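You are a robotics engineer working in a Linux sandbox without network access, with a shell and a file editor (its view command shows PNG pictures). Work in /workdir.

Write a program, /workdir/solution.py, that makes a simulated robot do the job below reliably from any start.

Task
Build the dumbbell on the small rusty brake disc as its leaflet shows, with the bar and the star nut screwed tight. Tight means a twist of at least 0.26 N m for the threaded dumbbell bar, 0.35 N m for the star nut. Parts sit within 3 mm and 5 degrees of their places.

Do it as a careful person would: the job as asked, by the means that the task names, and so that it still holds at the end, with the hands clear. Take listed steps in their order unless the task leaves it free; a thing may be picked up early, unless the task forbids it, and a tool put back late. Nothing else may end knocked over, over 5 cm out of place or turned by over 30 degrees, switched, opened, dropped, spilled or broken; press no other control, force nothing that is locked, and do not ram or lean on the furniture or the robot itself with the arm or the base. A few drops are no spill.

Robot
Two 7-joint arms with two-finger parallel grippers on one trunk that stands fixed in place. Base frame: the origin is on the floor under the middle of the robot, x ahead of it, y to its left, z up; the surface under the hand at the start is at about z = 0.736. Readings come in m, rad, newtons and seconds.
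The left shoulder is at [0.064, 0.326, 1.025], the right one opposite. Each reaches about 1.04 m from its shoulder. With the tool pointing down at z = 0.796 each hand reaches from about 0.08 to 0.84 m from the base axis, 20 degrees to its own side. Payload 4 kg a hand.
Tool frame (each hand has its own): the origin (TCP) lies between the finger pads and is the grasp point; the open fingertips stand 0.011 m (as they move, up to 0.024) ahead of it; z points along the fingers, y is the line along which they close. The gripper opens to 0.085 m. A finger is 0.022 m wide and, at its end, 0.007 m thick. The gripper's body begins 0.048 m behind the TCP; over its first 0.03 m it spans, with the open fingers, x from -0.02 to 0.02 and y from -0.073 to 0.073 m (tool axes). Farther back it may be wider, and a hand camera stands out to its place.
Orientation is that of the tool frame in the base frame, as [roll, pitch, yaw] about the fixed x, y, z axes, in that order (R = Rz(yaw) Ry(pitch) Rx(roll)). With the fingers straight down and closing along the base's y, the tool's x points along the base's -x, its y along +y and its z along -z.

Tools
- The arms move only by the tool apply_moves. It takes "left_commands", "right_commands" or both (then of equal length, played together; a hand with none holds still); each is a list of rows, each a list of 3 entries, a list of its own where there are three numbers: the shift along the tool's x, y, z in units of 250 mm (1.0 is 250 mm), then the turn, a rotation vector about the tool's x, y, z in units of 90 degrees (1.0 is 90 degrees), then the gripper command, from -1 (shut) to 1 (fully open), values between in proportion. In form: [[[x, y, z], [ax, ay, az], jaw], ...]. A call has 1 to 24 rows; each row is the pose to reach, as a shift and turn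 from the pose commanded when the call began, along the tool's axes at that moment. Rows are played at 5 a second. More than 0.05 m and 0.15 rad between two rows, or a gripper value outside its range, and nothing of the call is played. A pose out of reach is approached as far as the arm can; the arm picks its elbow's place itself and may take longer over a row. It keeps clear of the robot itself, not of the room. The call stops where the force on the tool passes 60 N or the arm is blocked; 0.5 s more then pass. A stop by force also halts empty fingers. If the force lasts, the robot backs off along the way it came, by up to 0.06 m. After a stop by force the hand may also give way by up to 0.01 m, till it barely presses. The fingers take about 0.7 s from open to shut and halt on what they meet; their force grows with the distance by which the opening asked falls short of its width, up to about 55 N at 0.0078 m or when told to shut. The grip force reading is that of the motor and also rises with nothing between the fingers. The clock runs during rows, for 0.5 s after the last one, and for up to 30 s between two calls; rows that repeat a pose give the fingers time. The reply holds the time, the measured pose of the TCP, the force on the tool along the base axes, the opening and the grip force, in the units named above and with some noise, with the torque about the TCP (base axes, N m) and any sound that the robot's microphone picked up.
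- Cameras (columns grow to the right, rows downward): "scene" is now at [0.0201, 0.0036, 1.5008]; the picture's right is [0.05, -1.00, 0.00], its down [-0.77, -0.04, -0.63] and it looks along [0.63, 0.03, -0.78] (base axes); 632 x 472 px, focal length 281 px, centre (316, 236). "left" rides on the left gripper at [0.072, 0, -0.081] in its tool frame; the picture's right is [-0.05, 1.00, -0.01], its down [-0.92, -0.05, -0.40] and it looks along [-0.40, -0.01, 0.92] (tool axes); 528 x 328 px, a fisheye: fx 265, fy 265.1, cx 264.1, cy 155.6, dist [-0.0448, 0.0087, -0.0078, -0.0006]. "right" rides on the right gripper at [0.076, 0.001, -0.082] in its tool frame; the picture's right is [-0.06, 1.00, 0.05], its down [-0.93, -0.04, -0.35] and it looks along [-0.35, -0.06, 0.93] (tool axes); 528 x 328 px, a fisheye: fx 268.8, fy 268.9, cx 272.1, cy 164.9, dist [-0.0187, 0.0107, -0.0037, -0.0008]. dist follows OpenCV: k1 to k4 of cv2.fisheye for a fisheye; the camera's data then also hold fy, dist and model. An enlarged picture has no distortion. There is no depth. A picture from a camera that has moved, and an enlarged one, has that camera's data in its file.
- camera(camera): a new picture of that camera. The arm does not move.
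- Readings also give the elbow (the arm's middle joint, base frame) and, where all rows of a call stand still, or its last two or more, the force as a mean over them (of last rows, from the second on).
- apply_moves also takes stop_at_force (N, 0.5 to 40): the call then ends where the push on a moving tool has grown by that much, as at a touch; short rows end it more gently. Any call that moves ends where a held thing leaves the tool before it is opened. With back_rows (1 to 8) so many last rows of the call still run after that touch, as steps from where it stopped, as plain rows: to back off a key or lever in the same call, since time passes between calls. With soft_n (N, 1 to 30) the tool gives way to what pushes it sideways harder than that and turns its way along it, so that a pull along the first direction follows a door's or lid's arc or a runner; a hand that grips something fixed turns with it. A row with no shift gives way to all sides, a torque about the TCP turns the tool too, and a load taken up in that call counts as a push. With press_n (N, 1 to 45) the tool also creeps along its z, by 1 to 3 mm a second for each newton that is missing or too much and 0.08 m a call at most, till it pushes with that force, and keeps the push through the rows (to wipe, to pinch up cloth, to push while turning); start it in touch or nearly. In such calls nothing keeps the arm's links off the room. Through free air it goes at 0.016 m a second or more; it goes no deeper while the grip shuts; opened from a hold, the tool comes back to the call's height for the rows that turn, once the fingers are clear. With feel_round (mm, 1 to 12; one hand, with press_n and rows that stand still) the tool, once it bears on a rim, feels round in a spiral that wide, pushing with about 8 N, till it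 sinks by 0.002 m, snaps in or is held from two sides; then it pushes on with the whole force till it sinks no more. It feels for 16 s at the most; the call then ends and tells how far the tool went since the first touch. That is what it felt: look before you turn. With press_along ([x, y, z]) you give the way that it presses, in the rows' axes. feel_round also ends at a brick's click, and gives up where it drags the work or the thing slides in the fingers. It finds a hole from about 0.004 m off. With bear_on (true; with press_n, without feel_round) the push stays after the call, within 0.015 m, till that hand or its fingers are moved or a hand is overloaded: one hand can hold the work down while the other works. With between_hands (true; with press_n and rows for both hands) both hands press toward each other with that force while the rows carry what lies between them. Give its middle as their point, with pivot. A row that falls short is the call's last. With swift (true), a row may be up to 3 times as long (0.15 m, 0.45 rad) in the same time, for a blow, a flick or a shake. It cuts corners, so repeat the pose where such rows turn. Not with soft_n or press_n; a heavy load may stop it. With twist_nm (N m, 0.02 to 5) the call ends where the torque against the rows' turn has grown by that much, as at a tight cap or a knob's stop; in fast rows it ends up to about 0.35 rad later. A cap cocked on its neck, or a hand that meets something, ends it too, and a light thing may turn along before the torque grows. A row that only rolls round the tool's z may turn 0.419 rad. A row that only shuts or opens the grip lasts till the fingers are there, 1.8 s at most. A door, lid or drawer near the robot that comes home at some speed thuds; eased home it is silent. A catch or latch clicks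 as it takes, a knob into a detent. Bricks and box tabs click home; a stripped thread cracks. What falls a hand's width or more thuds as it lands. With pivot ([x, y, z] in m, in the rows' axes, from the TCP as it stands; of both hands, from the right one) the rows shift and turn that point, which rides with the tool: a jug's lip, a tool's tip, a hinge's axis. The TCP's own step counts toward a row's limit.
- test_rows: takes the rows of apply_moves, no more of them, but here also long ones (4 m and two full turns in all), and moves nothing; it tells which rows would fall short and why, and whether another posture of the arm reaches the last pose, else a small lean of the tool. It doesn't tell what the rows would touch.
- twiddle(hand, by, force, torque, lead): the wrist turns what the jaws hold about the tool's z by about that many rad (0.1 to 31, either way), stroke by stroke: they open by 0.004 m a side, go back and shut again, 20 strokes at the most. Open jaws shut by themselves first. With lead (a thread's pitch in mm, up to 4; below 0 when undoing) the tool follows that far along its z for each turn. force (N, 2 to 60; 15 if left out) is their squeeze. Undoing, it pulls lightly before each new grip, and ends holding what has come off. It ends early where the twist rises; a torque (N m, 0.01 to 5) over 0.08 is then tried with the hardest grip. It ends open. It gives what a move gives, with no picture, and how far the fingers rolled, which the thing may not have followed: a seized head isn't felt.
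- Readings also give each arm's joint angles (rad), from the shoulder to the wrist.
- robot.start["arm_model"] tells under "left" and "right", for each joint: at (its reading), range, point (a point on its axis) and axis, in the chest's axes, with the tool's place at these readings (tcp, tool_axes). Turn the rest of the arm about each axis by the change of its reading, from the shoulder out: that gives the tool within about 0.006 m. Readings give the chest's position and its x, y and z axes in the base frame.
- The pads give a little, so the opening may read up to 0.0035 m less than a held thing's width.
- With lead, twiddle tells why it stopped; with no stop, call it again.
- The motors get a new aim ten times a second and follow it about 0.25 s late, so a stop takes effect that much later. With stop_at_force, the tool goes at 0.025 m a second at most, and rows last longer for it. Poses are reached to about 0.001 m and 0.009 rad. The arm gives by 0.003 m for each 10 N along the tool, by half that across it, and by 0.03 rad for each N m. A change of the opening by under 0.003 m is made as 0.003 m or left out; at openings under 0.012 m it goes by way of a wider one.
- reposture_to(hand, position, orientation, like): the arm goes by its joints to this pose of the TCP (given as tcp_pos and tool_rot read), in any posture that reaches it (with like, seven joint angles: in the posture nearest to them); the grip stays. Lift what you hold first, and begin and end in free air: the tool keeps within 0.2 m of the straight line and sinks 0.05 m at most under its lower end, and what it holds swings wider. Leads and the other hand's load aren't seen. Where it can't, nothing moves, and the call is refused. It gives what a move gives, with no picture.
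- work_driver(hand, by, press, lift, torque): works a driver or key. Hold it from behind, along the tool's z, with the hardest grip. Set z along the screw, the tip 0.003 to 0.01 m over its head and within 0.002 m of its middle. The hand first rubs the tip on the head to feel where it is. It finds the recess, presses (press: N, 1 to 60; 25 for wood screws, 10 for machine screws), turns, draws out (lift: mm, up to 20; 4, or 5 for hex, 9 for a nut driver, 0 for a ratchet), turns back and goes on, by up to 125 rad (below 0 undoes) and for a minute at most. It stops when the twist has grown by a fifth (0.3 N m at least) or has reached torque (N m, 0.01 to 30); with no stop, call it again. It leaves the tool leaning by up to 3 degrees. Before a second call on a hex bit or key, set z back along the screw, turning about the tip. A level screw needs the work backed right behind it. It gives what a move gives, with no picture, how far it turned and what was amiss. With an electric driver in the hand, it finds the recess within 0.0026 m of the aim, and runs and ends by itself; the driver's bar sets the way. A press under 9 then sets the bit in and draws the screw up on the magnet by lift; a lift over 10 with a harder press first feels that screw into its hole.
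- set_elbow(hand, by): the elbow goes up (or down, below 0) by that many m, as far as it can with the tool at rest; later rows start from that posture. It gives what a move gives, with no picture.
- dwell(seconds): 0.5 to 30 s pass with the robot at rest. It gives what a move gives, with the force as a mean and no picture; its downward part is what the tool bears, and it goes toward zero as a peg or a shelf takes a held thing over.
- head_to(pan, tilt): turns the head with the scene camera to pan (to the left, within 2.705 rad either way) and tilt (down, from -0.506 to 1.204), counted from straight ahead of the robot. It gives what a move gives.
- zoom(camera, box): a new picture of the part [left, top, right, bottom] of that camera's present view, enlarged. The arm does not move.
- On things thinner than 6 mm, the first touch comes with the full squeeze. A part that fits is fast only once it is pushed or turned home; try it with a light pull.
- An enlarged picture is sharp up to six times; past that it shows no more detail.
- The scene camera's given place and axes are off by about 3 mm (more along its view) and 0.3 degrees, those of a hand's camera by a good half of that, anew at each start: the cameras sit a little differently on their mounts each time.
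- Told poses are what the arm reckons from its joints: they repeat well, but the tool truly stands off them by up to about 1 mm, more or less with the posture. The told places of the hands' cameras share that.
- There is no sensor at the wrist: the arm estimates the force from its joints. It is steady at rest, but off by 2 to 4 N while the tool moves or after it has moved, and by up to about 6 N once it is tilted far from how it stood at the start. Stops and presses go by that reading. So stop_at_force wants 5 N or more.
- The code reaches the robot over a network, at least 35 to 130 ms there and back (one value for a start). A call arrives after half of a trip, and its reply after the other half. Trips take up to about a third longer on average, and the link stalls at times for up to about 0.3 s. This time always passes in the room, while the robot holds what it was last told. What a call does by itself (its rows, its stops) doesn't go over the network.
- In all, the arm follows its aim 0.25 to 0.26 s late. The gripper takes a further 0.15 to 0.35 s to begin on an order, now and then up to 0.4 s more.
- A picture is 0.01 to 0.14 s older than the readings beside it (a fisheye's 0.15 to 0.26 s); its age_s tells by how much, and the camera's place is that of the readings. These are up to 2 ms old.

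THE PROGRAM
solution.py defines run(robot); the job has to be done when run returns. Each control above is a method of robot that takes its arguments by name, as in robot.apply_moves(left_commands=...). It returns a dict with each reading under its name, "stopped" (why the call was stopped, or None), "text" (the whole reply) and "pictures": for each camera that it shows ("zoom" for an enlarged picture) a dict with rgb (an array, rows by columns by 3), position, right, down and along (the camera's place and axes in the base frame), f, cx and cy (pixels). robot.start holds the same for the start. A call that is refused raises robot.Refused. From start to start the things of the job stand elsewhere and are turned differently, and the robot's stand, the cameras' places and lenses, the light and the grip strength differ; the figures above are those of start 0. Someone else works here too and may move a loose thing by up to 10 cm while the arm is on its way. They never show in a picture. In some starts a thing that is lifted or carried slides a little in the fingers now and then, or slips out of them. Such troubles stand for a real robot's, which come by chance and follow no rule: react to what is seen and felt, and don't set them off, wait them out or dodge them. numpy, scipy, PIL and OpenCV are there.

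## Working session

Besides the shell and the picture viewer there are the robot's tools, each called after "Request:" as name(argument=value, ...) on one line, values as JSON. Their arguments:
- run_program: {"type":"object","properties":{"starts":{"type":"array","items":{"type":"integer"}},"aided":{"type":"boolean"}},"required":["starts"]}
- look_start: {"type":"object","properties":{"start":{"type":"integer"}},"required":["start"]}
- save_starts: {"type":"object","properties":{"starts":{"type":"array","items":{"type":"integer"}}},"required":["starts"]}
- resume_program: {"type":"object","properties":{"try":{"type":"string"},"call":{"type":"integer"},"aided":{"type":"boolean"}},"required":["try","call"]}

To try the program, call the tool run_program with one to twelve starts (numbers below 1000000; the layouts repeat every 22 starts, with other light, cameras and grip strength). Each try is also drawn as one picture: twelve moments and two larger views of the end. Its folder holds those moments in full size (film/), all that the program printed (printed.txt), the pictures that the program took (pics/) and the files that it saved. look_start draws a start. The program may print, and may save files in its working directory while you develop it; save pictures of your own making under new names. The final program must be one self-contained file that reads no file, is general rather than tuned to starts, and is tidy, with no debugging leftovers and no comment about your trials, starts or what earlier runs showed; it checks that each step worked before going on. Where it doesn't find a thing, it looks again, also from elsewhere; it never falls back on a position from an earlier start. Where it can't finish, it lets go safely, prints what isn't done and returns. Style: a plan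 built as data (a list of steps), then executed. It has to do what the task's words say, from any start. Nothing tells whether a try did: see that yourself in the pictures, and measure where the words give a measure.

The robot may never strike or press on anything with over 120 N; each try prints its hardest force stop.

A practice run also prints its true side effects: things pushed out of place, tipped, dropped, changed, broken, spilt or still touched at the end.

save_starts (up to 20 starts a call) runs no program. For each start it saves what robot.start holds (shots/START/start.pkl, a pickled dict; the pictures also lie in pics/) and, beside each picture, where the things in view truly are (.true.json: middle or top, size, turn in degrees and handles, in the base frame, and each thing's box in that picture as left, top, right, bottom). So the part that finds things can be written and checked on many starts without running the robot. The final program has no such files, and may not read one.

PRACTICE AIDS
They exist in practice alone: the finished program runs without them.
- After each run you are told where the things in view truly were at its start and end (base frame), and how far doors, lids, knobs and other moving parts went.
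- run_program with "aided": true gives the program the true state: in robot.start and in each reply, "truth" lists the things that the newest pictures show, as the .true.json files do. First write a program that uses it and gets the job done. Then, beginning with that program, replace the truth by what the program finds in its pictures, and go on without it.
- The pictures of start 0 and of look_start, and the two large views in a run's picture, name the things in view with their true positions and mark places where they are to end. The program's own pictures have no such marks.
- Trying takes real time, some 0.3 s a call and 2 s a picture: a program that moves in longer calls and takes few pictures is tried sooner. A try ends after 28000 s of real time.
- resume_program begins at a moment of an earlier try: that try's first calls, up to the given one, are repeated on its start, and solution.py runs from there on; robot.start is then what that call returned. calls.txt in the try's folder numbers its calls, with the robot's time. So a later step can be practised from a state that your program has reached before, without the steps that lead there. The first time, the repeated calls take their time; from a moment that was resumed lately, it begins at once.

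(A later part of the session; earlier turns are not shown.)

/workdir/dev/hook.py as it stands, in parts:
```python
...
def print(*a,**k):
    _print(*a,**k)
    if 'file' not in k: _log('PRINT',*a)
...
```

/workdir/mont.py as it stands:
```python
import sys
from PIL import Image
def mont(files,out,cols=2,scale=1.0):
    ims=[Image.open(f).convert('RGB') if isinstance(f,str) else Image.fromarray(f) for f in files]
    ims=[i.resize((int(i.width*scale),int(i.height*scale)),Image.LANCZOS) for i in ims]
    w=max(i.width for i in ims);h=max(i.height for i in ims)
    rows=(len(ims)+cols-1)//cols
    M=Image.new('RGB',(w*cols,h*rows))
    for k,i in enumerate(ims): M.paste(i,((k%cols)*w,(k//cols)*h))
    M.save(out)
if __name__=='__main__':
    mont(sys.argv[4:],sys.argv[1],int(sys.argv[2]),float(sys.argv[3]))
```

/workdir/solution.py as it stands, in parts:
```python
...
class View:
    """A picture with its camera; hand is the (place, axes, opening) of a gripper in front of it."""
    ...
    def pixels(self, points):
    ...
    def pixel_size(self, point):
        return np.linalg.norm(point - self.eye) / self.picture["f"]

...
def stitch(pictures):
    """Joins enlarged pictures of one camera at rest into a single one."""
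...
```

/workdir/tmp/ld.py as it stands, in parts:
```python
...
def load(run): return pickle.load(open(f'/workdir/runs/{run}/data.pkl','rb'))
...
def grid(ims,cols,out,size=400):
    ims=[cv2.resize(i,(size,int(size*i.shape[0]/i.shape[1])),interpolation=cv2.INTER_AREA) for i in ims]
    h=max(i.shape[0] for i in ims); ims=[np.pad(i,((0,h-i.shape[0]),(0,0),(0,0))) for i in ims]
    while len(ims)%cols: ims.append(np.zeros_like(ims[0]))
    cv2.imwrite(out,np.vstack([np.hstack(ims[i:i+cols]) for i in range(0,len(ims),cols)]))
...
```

Request:
run_program(starts=[12,13,14,15,16,17,18,19,20,21], aided=false)

```text
start 12: the program ran to its end; ended at 1030 s after 518 calls; force stops 0; side effects: none; picture: runs/030_start12/film.png
truly, at the start (base frame, m): rusty dumbbell disc middle [0.564, 0.055, 0.756], turned -97.0 degrees; timing sprocket middle [0.4, 0.003, 0.753], turned -74.0 degrees; hand guard middle [0.638, -0.102, 0.747], turned -97.0 degrees; dumbbell grip middle [0.684, -0.007, 0.793], turned -90.0 degrees; hand guard middle [0.742, -0.167, 0.747], turned -110.0 degrees; timing sprocket middle [0.51, -0.091, 0.753], turned -118.0 degrees; grey dumbbell disc middle [0.56, 0.255, 0.766], turned -85.0 degrees; thick brass washer middle [0.603, -0.232, 0.746], turned -89.0 degrees; threaded dumbbell bar middle [0.733, 0.103, 0.887], turned -60.0 degrees; star nut middle [0.768, 0.289, 0.751], turned -68.0 degrees
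truly, at the end (base frame, m): rusty dumbbell disc middle [0.591, 0.052, 0.756], turned -104.0 degrees; timing sprocket middle [0.592, 0.052, 0.776], turned -58.0 degrees; hand guard middle [0.591, 0.052, 0.909], turned -134.0 degrees; dumbbell grip middle [0.591, 0.051, 0.851], turned -77.0 degrees; hand guard middle [0.591, 0.052, 0.794], turned -77.0 degrees; timing sprocket middle [0.592, 0.052, 0.927], turned -105.0 degrees; grey dumbbell disc middle [0.591, 0.052, 0.954], turned -103.0 degrees; thick brass washer middle [0.592, 0.052, 0.983], turned -62.0 degrees; threaded dumbbell bar middle [0.591, 0.052, 0.876], turned -42.0 degrees; star nut middle [0.591, 0.052, 0.998], turned -37.0 degrees; white spacer middle [0.462, 0.52, 0.746], turned -58.0 degrees; black heat shield middle [0.633, -0.556, 0.761], turned -87.0 degrees; white gas diffuser middle [0.68, -0.555, 0.764], turned -87.0 degrees
find rusty disc: the rusty disc has been moved
The dumbbell is built, with the bar and the star nut tight.

start 13: the program ran to its end; ended at 1081 s after 555 calls; force stops 0; side effects: none; picture: runs/030_start13/film.png
truly, at the start (base frame, m): rusty dumbbell disc middle [0.539, 0.072, 0.745], turned -97.0 degrees; timing sprocket middle [0.503, -0.089, 0.742], turned -91.0 degrees; hand guard middle [0.62, -0.143, 0.736], turned -100.0 degrees; dumbbell grip middle [0.711, -0.031, 0.783], turned -94.0 degrees; hand guard middle [0.654, -0.259, 0.736], turned -110.0 degrees; timing sprocket middle [0.428, -0.166, 0.742], turned -58.0 degrees; grey dumbbell disc middle [0.462, 0.305, 0.755], turned -51.0 degrees; thick brass washer middle [0.541, -0.215, 0.735], turned -109.0 degrees; threaded dumbbell bar middle [0.717, 0.11, 0.879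], turned -106.0 degrees; star nut middle [0.648, 0.316, 0.74], turned -70.0 degrees
truly, at the end (base frame, m): rusty dumbbell disc middle [0.537, 0.081, 0.745], turned -101.0 degrees; timing sprocket middle [0.537, 0.081, 0.92], turned -79.0 degrees; hand guard middle [0.537, 0.081, 0.784], turned -84.0 degrees; dumbbell grip middle [0.537, 0.08, 0.843], turned -76.0 degrees; hand guard middle [0.536, 0.08, 0.902], turned -131.0 degrees; timing sprocket middle [0.537, 0.081, 0.766], turned -50.0 degrees; grey dumbbell disc middle [0.536, 0.081, 0.948], turned -104.0 degrees; thick brass washer middle [0.536, 0.081, 0.978], turned -96.0 degrees; threaded dumbbell bar middle [0.537, 0.081, 0.868], turned 20.0 degrees; star nut middle [0.537, 0.081, 0.993], turned -7.0 degrees; white spacer middle [0.478, 0.512, 0.734], turned -79.0 degrees; black heat shield middle [0.601, -0.565, 0.751], turned -87.0 degrees; black pulley wheel middle [0.544, 0.517, 0.739], turned -131.0 degrees; white gas diffuser middle [0.65, -0.562, 0.754], turned -87.0 degrees
fit bar: the bar does not go on
The dumbbell is built, with the bar and the star nut tight.

start 14: the program ran to its end; ended at 886 s after 444 calls; force stops 0; side effects: none; picture: runs/030_start14/film.png
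truly, at the start (base frame, m): rusty dumbbell disc middle [0.598, 0.077, 0.76], turned -65.0 degrees; timing sprocket middle [0.566, -0.08, 0.757], turned -72.0 degrees; hand guard middle [0.742, -0.12, 0.752], turned -81.0 degrees; dumbbell grip middle [0.781, 0.061, 0.795], turned -53.0 degrees; hand guard middle [0.705, -0.242, 0.752], turned -41.0 degrees; timing sprocket middle [0.481, -0.173, 0.757], turned -93.0 degrees; grey dumbbell disc middle [0.509, 0.227, 0.769], turned -54.0 degrees; thick brass washer middle [0.597, -0.189, 0.75], turned -65.0 degrees; threaded dumbbell bar middle [0.723, 0.264, 0.884], turned -111.0 degrees; star nut middle [0.737, 0.408, 0.755], turned -101.0 degrees
truly, at the end (base frame, m): rusty dumbbell disc middle [0.602, 0.082, 0.76], turned -69.0 degrees; timing sprocket middle [0.603, 0.082, 0.922], turned -67.0 degrees; hand guard middle [0.603, 0.082, 0.796], turned -47.0 degrees; dumbbell grip middle [0.603, 0.082, 0.85], turned -56.0 degrees; hand guard middle [0.603, 0.082, 0.905], turned -44.0 degrees; timing sprocket middle [0.602, 0.083, 0.779], turned -79.0 degrees; grey dumbbell disc middle [0.602, 0.082, 0.948], turned -67.0 degrees; thick brass washer middle [0.602, 0.082, 0.975], turned -56.0 degrees; threaded dumbbell bar middle [0.602, 0.082, 0.874], turned -77.0 degrees; star nut middle [0.602, 0.082, 0.989], turned 19.0 degrees; white spacer middle [0.486, 0.495, 0.75], turned -70.0 degrees; white spacer middle [0.43, 0.573, 0.75], turned -52.0 degrees
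The dumbbell is built, with the bar and the star nut tight.

start 15: the program ran to its end; ended at 886 s after 458 calls; force stops 0; side effects: none; picture: runs/030_start15/film.png
truly, at the start (base frame, m): rusty dumbbell disc middle [0.56, 0.101, 0.763], turned -102.0 degrees; timing sprocket middle [0.445, -0.029, 0.76], turned -59.0 degrees; hand guard middle [0.664, -0.069, 0.754], turned -108.0 degrees; dumbbell grip middle [0.544, -0.051, 0.804], turned -70.0 degrees; hand guard middle [0.639, -0.244, 0.754], turned -69.0 degrees; timing sprocket middle [0.515, -0.152, 0.76], turned -66.0 degrees; grey dumbbell disc middle [0.519, 0.309, 0.774], turned -87.0 degrees; thick brass washer middle [0.48, -0.228, 0.752], turned -53.0 degrees; threaded dumbbell bar middle [0.707, 0.157, 0.906], turned 175.0 degrees; star nut middle [0.704, 0.435, 0.758], turned -80.0 degrees
truly, at the end (base frame, m): rusty dumbbell disc middle [0.562, 0.098, 0.763], turned -110.0 degrees; timing sprocket middle [0.563, 0.099, 0.785], turned -7.0 degrees; hand guard middle [0.562, 0.098, 0.804], turned -113.0 degrees; dumbbell grip middle [0.562, 0.098, 0.868], turned -53.0 degrees; hand guard middle [0.562, 0.098, 0.931], turned -74.0 degrees; timing sprocket middle [0.562, 0.098, 0.95], turned -61.0 degrees; grey dumbbell disc middle [0.562, 0.098, 0.98], turned -110.0 degrees; thick brass washer middle [0.562, 0.099, 1.012], turned -39.0 degrees; threaded dumbbell bar middle [0.562, 0.098, 0.895], turned -161.0 degrees; star nut middle [0.562, 0.098, 1.028], turned -59.0 degrees; black heat shield middle [0.667, -0.481, 0.767], turned -98.0 degrees; red insulator middle [0.66, -0.529, 0.766], turned -98.0 degrees; white gas diffuser middle [0.715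, -0.488, 0.77], turned -98.0 degrees; brass tip holder middle [0.708, -0.537, 0.774], turned -98.0 degrees; white spacer middle [0.493, 0.57, 0.751], turned -115.0 degrees; gas nozzle middle [0.755, -0.543, 0.799], turned -98.0 degrees
The dumbbell is built, with the bar and the star nut tight.

start 16: the program ran to its end; ended at 1055 s after 562 calls; force stops 0; side effects: none; picture: runs/030_start16/film.png
truly, at the start (base frame, m): rusty dumbbell disc middle [0.574, 0.024, 0.752], turned -97.0 degrees; timing sprocket middle [0.447, -0.143, 0.749], turned -72.0 degrees; hand guard middle [0.716, -0.071, 0.743], turned -89.0 degrees; dumbbell grip middle [0.608, -0.09, 0.788], turned -109.0 degrees; hand guard middle [0.617, -0.263, 0.743], turned -108.0 degrees; timing sprocket middle [0.539, -0.156, 0.749], turned -82.0 degrees; grey dumbbell disc middle [0.538, 0.256, 0.762], turned -114.0 degrees; thick brass washer middle [0.488, -0.315, 0.742], turned -75.0 degrees; threaded dumbbell bar middle [0.718, 0.166, 0.881], turned 64.0 degrees; star nut middle [0.743, 0.302, 0.747], turned -73.0 degrees
truly, at the end (base frame, m): rusty dumbbell disc middle [0.594, 0.027, 0.752], turned -107.0 degrees; timing sprocket middle [0.594, 0.028, 0.772], turned -84.0 degrees; hand guard middle [0.594, 0.027, 0.902], turned -94.0 degrees; dumbbell grip middle [0.594, 0.027, 0.846], turned -99.0 degrees; hand guard middle [0.594, 0.028, 0.789], turned -83.0 degrees; timing sprocket middle [0.594, 0.027, 0.92], turned -71.0 degrees; grey dumbbell disc middle [0.594, 0.027, 0.947], turned -106.0 degrees; thick brass washer middle [0.594, 0.027, 0.976], turned -60.0 degrees; threaded dumbbell bar middle [0.594, 0.027, 0.87], turned -62.0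 degrees; star nut middle [0.594, 0.027, 0.99], turned -18.0 degrees; white spacer middle [0.516, 0.511, 0.742], turned -86.0 degrees; black heat shield middle [0.571, -0.608, 0.758], turned -91.0 degrees
fit grey disc: the left hand did not get there (stopped in row 6 (left hand): the held thing left the tool; the commanded pose is now the measured one)
fit grey disc: the left hand did not get there (stopped in row 8 (left hand): the held thing left the tool; the commanded pose is now the measured one)
The dumbbell is built, with the bar and the star nut tight.

start 17: the program ran to its end; ended at 861 s after 459 calls; force stops 0; side effects: none; picture: runs/030_start17/film.png
truly, at the start (base frame, m): rusty dumbbell disc middle [0.569, -0.038, 0.751], turned -87.0 degrees; timing sprocket middle [0.477, -0.151, 0.748], turned -88.0 degrees; hand guard middle [0.713, -0.216, 0.742], turned -113.0 degrees; dumbbell grip middle [0.564, -0.229, 0.788], turned -67.0 degrees; hand guard middle [0.644, -0.342, 0.742], turned -112.0 degrees; timing sprocket middle [0.472, -0.236, 0.748], turned -138.0 degrees; grey dumbbell disc middle [0.553, 0.172, 0.761], turned -83.0 degrees; thick brass washer middle [0.366, -0.237, 0.74], turned -90.0 degrees; threaded dumbbell bar middle [0.723, 0.101, 0.883], turned 17.0 degrees; star nut middle [0.773, 0.213, 0.746], turned -107.0 degrees; bar block middle [0.723, 0.101, 0.751], turned -88.0 degrees; white spacer middle [0.591, 0.393, 0.74], turned -36.0 degrees
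truly, at the end (base frame, m): rusty dumbbell disc middle [0.568, -0.041, 0.751], turned -91.0 degrees; timing sprocket middle [0.568, -0.04, 0.923], turned -91.0 degrees; hand guard middle [0.568, -0.041, 0.789], turned -108.0 degrees; dumbbell grip middle [0.568, -0.041, 0.847], turned -50.0 degrees; hand guard middle [0.568, -0.041, 0.905], turned -126.0 degrees; timing sprocket middle [0.568, -0.04, 0.771], turned -163.0 degrees; grey dumbbell disc middle [0.568, -0.04, 0.951], turned -89.0 degrees; thick brass washer middle [0.568, -0.04, 0.98], turned -84.0 degrees; threaded dumbbell bar middle [0.568, -0.041, 0.872], turned 137.0 degrees; star nut middle [0.568, -0.041, 0.995], turned -18.0 degrees; white spacer middle [0.591, 0.393, 0.74], turned -36.0 degrees; white spacer middle [0.547, 0.499, 0.74], turned -57.0 degrees; brass thumb nut middle [0.516, 0.562, 0.743], turned -154.0 degrees; black pulley wheel middle [0.672, 0.5, 0.745], turned -92.0 degrees
fit sprocket: the sprocket is not where it was expected
The dumbbell is built, with the bar and the star nut tight.

start 18: the program ran to its end; ended at 822 s after 458 calls; force stops 0; side effects: none; picture: runs/030_start18/film.png
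truly, at the start (base frame, m): rusty dumbbell disc middle [0.54, -0.005, 0.751], turned -94.0 degrees; timing sprocket middle [0.516, -0.172, 0.748], turned -84.0 degrees; hand guard middle [0.68, -0.229, 0.742], turned -72.0 degrees; dumbbell grip middle [0.692, -0.134, 0.789], turned -97.0 degrees; hand guard middle [0.67, -0.319, 0.742], turned -50.0 degrees; timing sprocket middle [0.485, -0.282, 0.748], turned -123.0 degrees; grey dumbbell disc middle [0.528, 0.217, 0.761], turned -112.0 degrees; thick brass washer middle [0.571, -0.25, 0.741], turned -82.0 degrees; threaded dumbbell bar middle [0.698, -0.043, 0.885], turned -16.0 degrees; star nut middle [0.687, 0.182, 0.746], turned -45.0 degrees; bar block middle [0.698, -0.043, 0.751], turned -96.0 degrees
truly, at the end (base frame, m): rusty dumbbell disc middle [0.539, -0.011, 0.751], turned -104.0 degrees; timing sprocket middle [0.539, -0.01, 0.925], turned -112.0 degrees; hand guard middle [0.538, -0.011, 0.907], turned -59.0 degrees; dumbbell grip middle [0.539, -0.011, 0.848], turned -83.0 degrees; hand guard middle [0.539, -0.01, 0.79], turned 5.0 degrees; timing sprocket middle [0.539, -0.011, 0.771], turned -107.0 degrees; grey dumbbell disc middle [0.538, -0.011, 0.953], turned -106.0 degrees; thick brass washer middle [0.539, -0.011, 0.983], turned -80.0 degrees; threaded dumbbell bar middle [0.539, -0.011, 0.874], turned 126.0 degrees; star nut middle [0.539, -0.011, 0.998], turned -88.0 degrees; white spacer middle [0.507, 0.464, 0.74], turned -64.0 degrees; black pulley wheel middle [0.654, 0.407, 0.745], turned -141.0 degrees; white spacer middle [0.586, 0.496, 0.74], turned -72.0 degrees; brass thumb nut middle [0.511, 0.54, 0.744], turned -40.0 degrees; long steel sleeve middle [0.693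, 0.479, 0.755], turned -57.0 degrees
fit grey disc: the grey disc is not where it was expected
The dumbbell is built, with the bar and the star nut tight.

start 19: the program ran to its end; ended at 1173 s after 623 calls; force stops 0; side effects: none; picture: runs/030_start19/film.png
truly, at the start (base frame, m): rusty dumbbell disc middle [0.517, 0.051, 0.755], turned -70.0 degrees; timing sprocket middle [0.613, 0.351, 0.752], turned -92.0 degrees; hand guard middle [0.589, -0.251, 0.746], turned -92.0 degrees; dumbbell grip middle [0.585, -0.066, 0.793], turned -84.0 degrees; hand guard middle [0.427, -0.255, 0.746], turned -91.0 degrees; timing sprocket middle [0.471, -0.148, 0.752], turned -78.0 degrees; grey dumbbell disc middle [0.457, 0.252, 0.765], turned -86.0 degrees; thick brass washer middle [0.693, -0.139, 0.744], turned -72.0 degrees; threaded dumbbell bar middle [0.678, 0.237, 0.89], turned 72.0 degrees; star nut middle [0.388, 0.019, 0.75], turned -56.0 degrees; bar block middle [0.678, 0.237, 0.755], turned -65.0 degrees; white gas diffuser middle [0.576, -0.569, 0.762], turned -60.0 degrees; black heat shield middle [0.534, -0.588, 0.759], turned -66.0 degrees
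truly, at the end (base frame, m): rusty dumbbell disc middle [0.516, 0.052, 0.755], turned -69.0 degrees; timing sprocket middle [0.516, 0.052, 0.776], turned -112.0 degrees; hand guard middle [0.517, 0.052, 0.913], turned -28.0 degrees; dumbbell grip middle [0.516, 0.052, 0.854], turned -69.0 degrees; hand guard middle [0.517, 0.053, 0.794], turned -95.0 degrees; timing sprocket middle [0.516, 0.053, 0.932], turned -62.0 degrees; grey dumbbell disc middle [0.516, 0.053, 0.96], turned -70.0 degrees; thick brass washer middle [0.516, 0.052, 0.99], turned -67.0 degrees; threaded dumbbell bar middle [0.516, 0.052, 0.879], turned 134.0 degrees; star nut middle [0.516, 0.052, 1.005], turned 9.0 degrees; gas nozzle middle [0.636, -0.593, 0.79], turned -68.0 degrees; white gas diffuser middle [0.576, -0.569, 0.762], turned -60.0 degrees; black heat shield middle [0.534, -0.588, 0.759], turned -66.0 degrees; white spacer middle [0.491, 0.552, 0.744], turned -55.0 degrees; brass tip holder middle [0.594, -0.612, 0.766], turned -67.0 degrees
screw bar: the bar has not gone all the way down
fit guard: the right hand did not get there (stopped in row 8 (right hand): the held thing left the tool; the commanded pose is now the measured one)
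fit guard: the right hand did not get there (stopped in row 5 (right hand): the held thing left the tool; the commanded pose is now the measured one)
fit star nut: the left hand did not get there (stopped in row 5 (left hand): the held thing left the tool; the commanded pose is now the measured one)
The dumbbell is built, with the bar and the star nut tight.

start 20: the program ran to its end; ended at 1161 s after 593 calls; force stops 0; side effects: none; picture: runs/030_start20/film.png
truly, at the start (base frame, m): rusty dumbbell disc middle [0.524, 0.102, 0.761], turned -79.0 degrees; timing sprocket middle [0.438, -0.094, 0.758], turned -75.0 degrees; hand guard middle [0.688, 0.002, 0.752], turned -87.0 degrees; dumbbell grip middle [0.57, -0.075, 0.801], turned -102.0 degrees; hand guard middle [0.723, -0.233, 0.752], turned -114.0 degrees; timing sprocket middle [0.489, -0.181, 0.758], turned -86.0 degrees; grey dumbbell disc middle [0.472, 0.305, 0.772], turned -91.0 degrees; thick brass washer middle [0.61, -0.195, 0.75], turned -88.0 degrees; threaded dumbbell bar middle [0.674, 0.15, 0.9], turned 37.0 degrees; star nut middle [0.625, 0.287, 0.756], turned -91.0 degrees; bar block middle [0.674, 0.15, 0.761], turned -74.0 degrees; long steel sleeve middle [0.666, 0.495, 0.765], turned -64.0 degrees
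truly, at the end (base frame, m): rusty dumbbell disc middle [0.524, 0.104, 0.761], turned -79.0 degrees; timing sprocket middle [0.524, 0.104, 0.943], turned -65.0 degrees; hand guard middle [0.524, 0.104, 0.801], turned -96.0 degrees; dumbbell grip middle [0.524, 0.104, 0.863], turned -77.0 degrees; hand guard middle [0.525, 0.103, 0.924], turned 167.0 degrees; timing sprocket middle [0.525, 0.104, 0.782], turned -64.0 degrees; grey dumbbell disc middle [0.524, 0.104, 0.973], turned -78.0 degrees; thick brass washer middle [0.525, 0.104, 1.004], turned -73.0 degrees; threaded dumbbell bar middle [0.524, 0.104, 0.889], turned -93.0 degrees; star nut middle [0.524, 0.104, 1.019], turned -155.0 degrees; white gas diffuser middle [0.59, -0.537, 0.768], turned -79.0 degrees; black heat shield middle [0.543, -0.546, 0.766], turned -79.0 degrees; gas nozzle middle [0.646, -0.575, 0.798], turned -79.0 degrees; brass tip holder middle [0.599, -0.584, 0.772], turned -79.0 degrees; white spacer middle [0.422, 0.56, 0.75], turned -137.0 degrees; red insulator middle [0.552, -0.593, 0.765], turned -79.0 degrees
fit sprocket: the right hand did not get there (stopped in row 5 (right hand): the held thing left the tool; the commanded pose is now the measured one)
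fit sprocket: the right hand did not get there (stopped in row 4 (right hand): the held thing left the tool; the commanded pose is now the measured one)
fit guard: the right hand did not get there (stopped in row 5 (right hand): the held thing left the tool; the commanded pose is now the measured one)
The dumbbell is built, with the bar and the star nut tight.

start 21: the program ran to its end; ended at 891 s after 451 calls; force stops 0; side effects: none; picture: runs/030_start21/film.png
truly, at the start (base frame, m): rusty dumbbell disc middle [0.575, 0.061, 0.749], turned -73.0 degrees; timing sprocket middle [0.392, 0.008, 0.746], turned -79.0 degrees; hand guard middle [0.621, -0.156, 0.741], turned -103.0 degrees; dumbbell grip middle [0.523, -0.04, 0.784], turned -90.0 degrees; hand guard middle [0.738, -0.093, 0.741], turned -73.0 degrees; timing sprocket middle [0.396, -0.19, 0.746], turned -64.0 degrees; grey dumbbell disc middle [0.472, 0.266, 0.758], turned -92.0 degrees; thick brass washer middle [0.433, -0.271, 0.739], turned -89.0 degrees; threaded dumbbell bar middle [0.758, 0.203, 0.872], turned 147.0 degrees; star nut middle [0.702, 0.306, 0.745], turned -99.0 degrees; bar block middle [0.758, 0.203, 0.749], turned -89.0 degrees; black pulley wheel middle [0.566, 0.502, 0.744], turned -139.0 degrees; long steel sleeve middle [0.637, 0.5, 0.756], turned -127.0 degrees; white spacer middle [0.495, 0.562, 0.739], turned -29.0 degrees; white spacer middle [0.436, 0.563, 0.739], turned -38.0 degrees
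truly, at the end (base frame, m): rusty dumbbell disc middle [0.58, 0.066, 0.749], turned -75.0 degrees; timing sprocket middle [0.581, 0.066, 0.768], turned -63.0 degrees; hand guard middle [0.581, 0.066, 0.784], turned -33.0 degrees; dumbbell grip middle [0.581, 0.066, 0.839], turned -86.0 degrees; hand guard middle [0.58, 0.067, 0.893], turned -49.0 degrees; timing sprocket middle [0.58, 0.066, 0.909], turned -39.0 degrees; grey dumbbell disc middle [0.58, 0.066, 0.935], turned -73.0 degrees; thick brass washer middle [0.581, 0.067, 0.963], turned -91.0 degrees; threaded dumbbell bar middle [0.58, 0.066, 0.862], turned 69.0 degrees; star nut middle [0.58, 0.066, 0.976], turned 144.0 degrees; black heat shield middle [0.597, -0.533, 0.756], turned -90.0 degrees; white gas diffuser middle [0.646, -0.533, 0.759], turned -90.0 degrees; gas nozzle middle [0.695, -0.583, 0.789], turned -90.0 degrees; red insulator middle [0.597, -0.582, 0.755], turned -90.0 degrees; black pulley wheel middle [0.566, 0.502, 0.744], turned -139.0 degrees; white spacer middle [0.436, 0.563, 0.739], turned -38.0 degrees
The dumbbell is built, with the bar and the star nut tight.
```

```bash
cd /workdir && cp solution.py bak/solution_030.py
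python - <<'EOF'
import numpy as np
# rusty, sprocket, guard, grip, guard, sprocket, grey, washer, nut, bar ; bar at the start
Z={12:[756,776,794,851,909,927,954,983,998,876,887],13:[745,766,784,843,902,920,948,978,993,868,879],14:[760,779,796,850,905,922,948,975,989,874,884],
15:[763,785,804,868,931,950,980,1012,1028,895,906],16:[752,772,789,846,902,920,947,976,990,870,881],17:[751,771,789,847,905,923,951,980,995,872,883],
18:[751,771,790,848,907,925,953,983,998,874,885],19:[755,776,794,854,913,932,960,990,1005,879,890],20:[761,782,801,863,924,943,973,1004,1019,889,900],21:[749,768,784,839,893,909,935,963,976,862,872]}
W=np.array([15,35,53,111.5,170,188,216,245.5,260,136.5])
for s,z in Z.items():
    k=(z[-1]-z[0])/(147.5-15); print(s,'scale %.3f'%k,'worst height error mm %.1f'%np.abs(z[0]+(W-15)*k-z[:-1]).max())
EOF
cat > tmp/lf.py <<'EOF'
import json,glob,sys
from PIL import Image
exec(open('tmp/ld.py').read())
ims=[]
for r in sorted(glob.glob('runs/030*')):
    fs=sorted(glob.glob(r+'/pics/*_zoom.png'))[:2]; P=[]
    for f in fs:
        d=json.load(open(f[:-4]+'.json')); d['rgb']=np.array(Image.open(f).convert('RGB')); P.append(d)
    d=json.load(open(r+'/pics/000_scene.json')); d['rgb']=np.array(Image.open(r+'/pics/000_scene.png').convert('RGB'))
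    v=View(stitch([P[0],d,P[0],P[1]])); c=v.pixels(np.array([.87,.08,.87])).astype(int); w=int(.3/v.pixel_size(np.array([.87,.08,.87])))
    im=v.picture['rgb'][max(c[1]-int(.5*w),0):c[1]+int(.5*w),c[0]-w:c[0]+w]; ims.append(np.clip(im*(170/np.percentile(im,85)),0,255).astype('u1')[...,::-1])
grid(ims,3,'tmp/m.png',600)
EOF
python tmp/lf.py
```

```text
12 scale 0.989 worst height error mm 0.9
13 scale 1.011 worst height error mm 0.8
14 scale 0.936 worst height error mm 0.7
15 scale 1.079 worst height error mm 0.9
16 scale 0.974 worst height error mm 0.9
17 scale 0.996 worst height error mm 0.6
18 scale 1.011 worst height error mm 1.3
19 scale 1.019 worst height error mm 0.7
20 scale 1.049 worst height error mm 1.2
21 scale 0.928 worst height error mm 0.6
```

View /workdir/tmp/m.png

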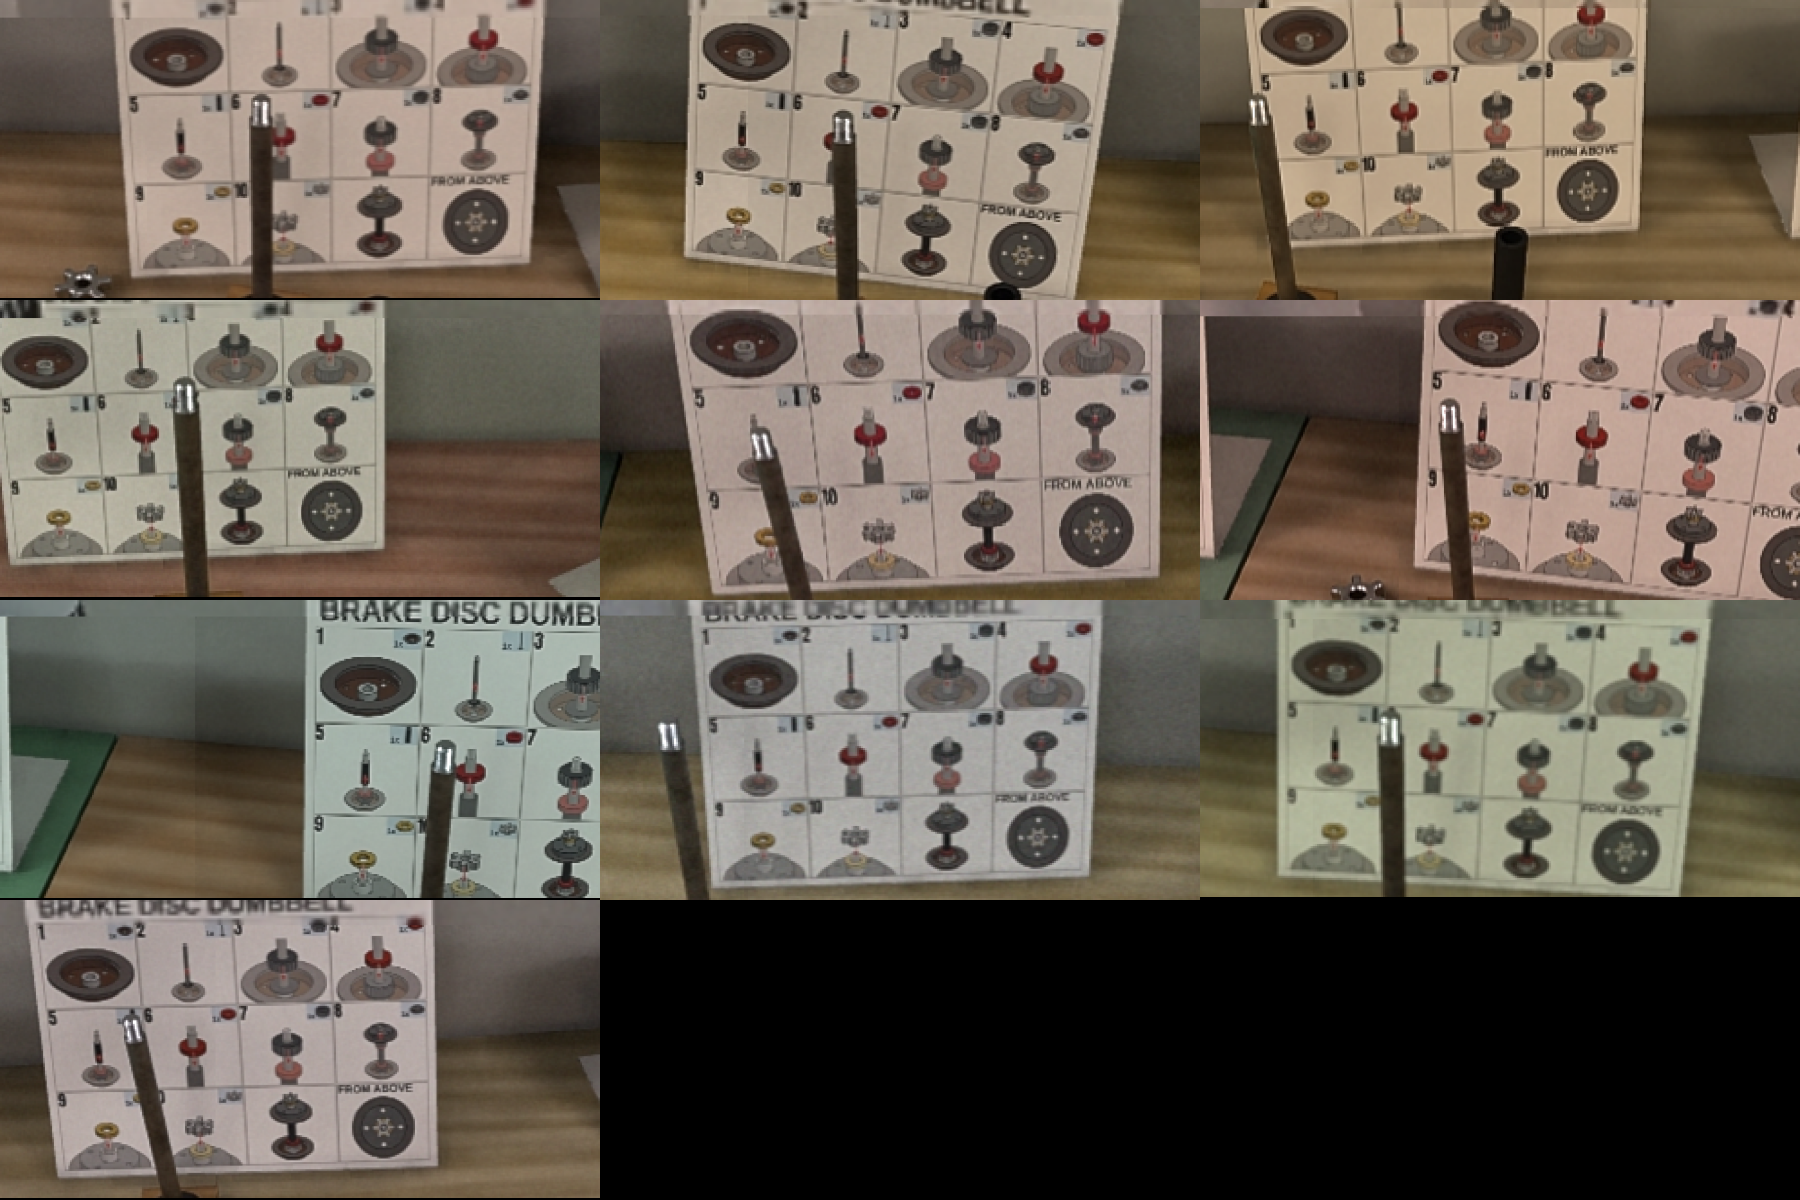

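```bash
cd /workdir && cmp solution.py bak/solution_030.py && echo same && python3 -m py_compile solution.py && wc -l solution.py && grep -nE "open\(|truth|pickle|imwrite|np\.save" solution.py | head
```

```text
same
1857 solution.py
```

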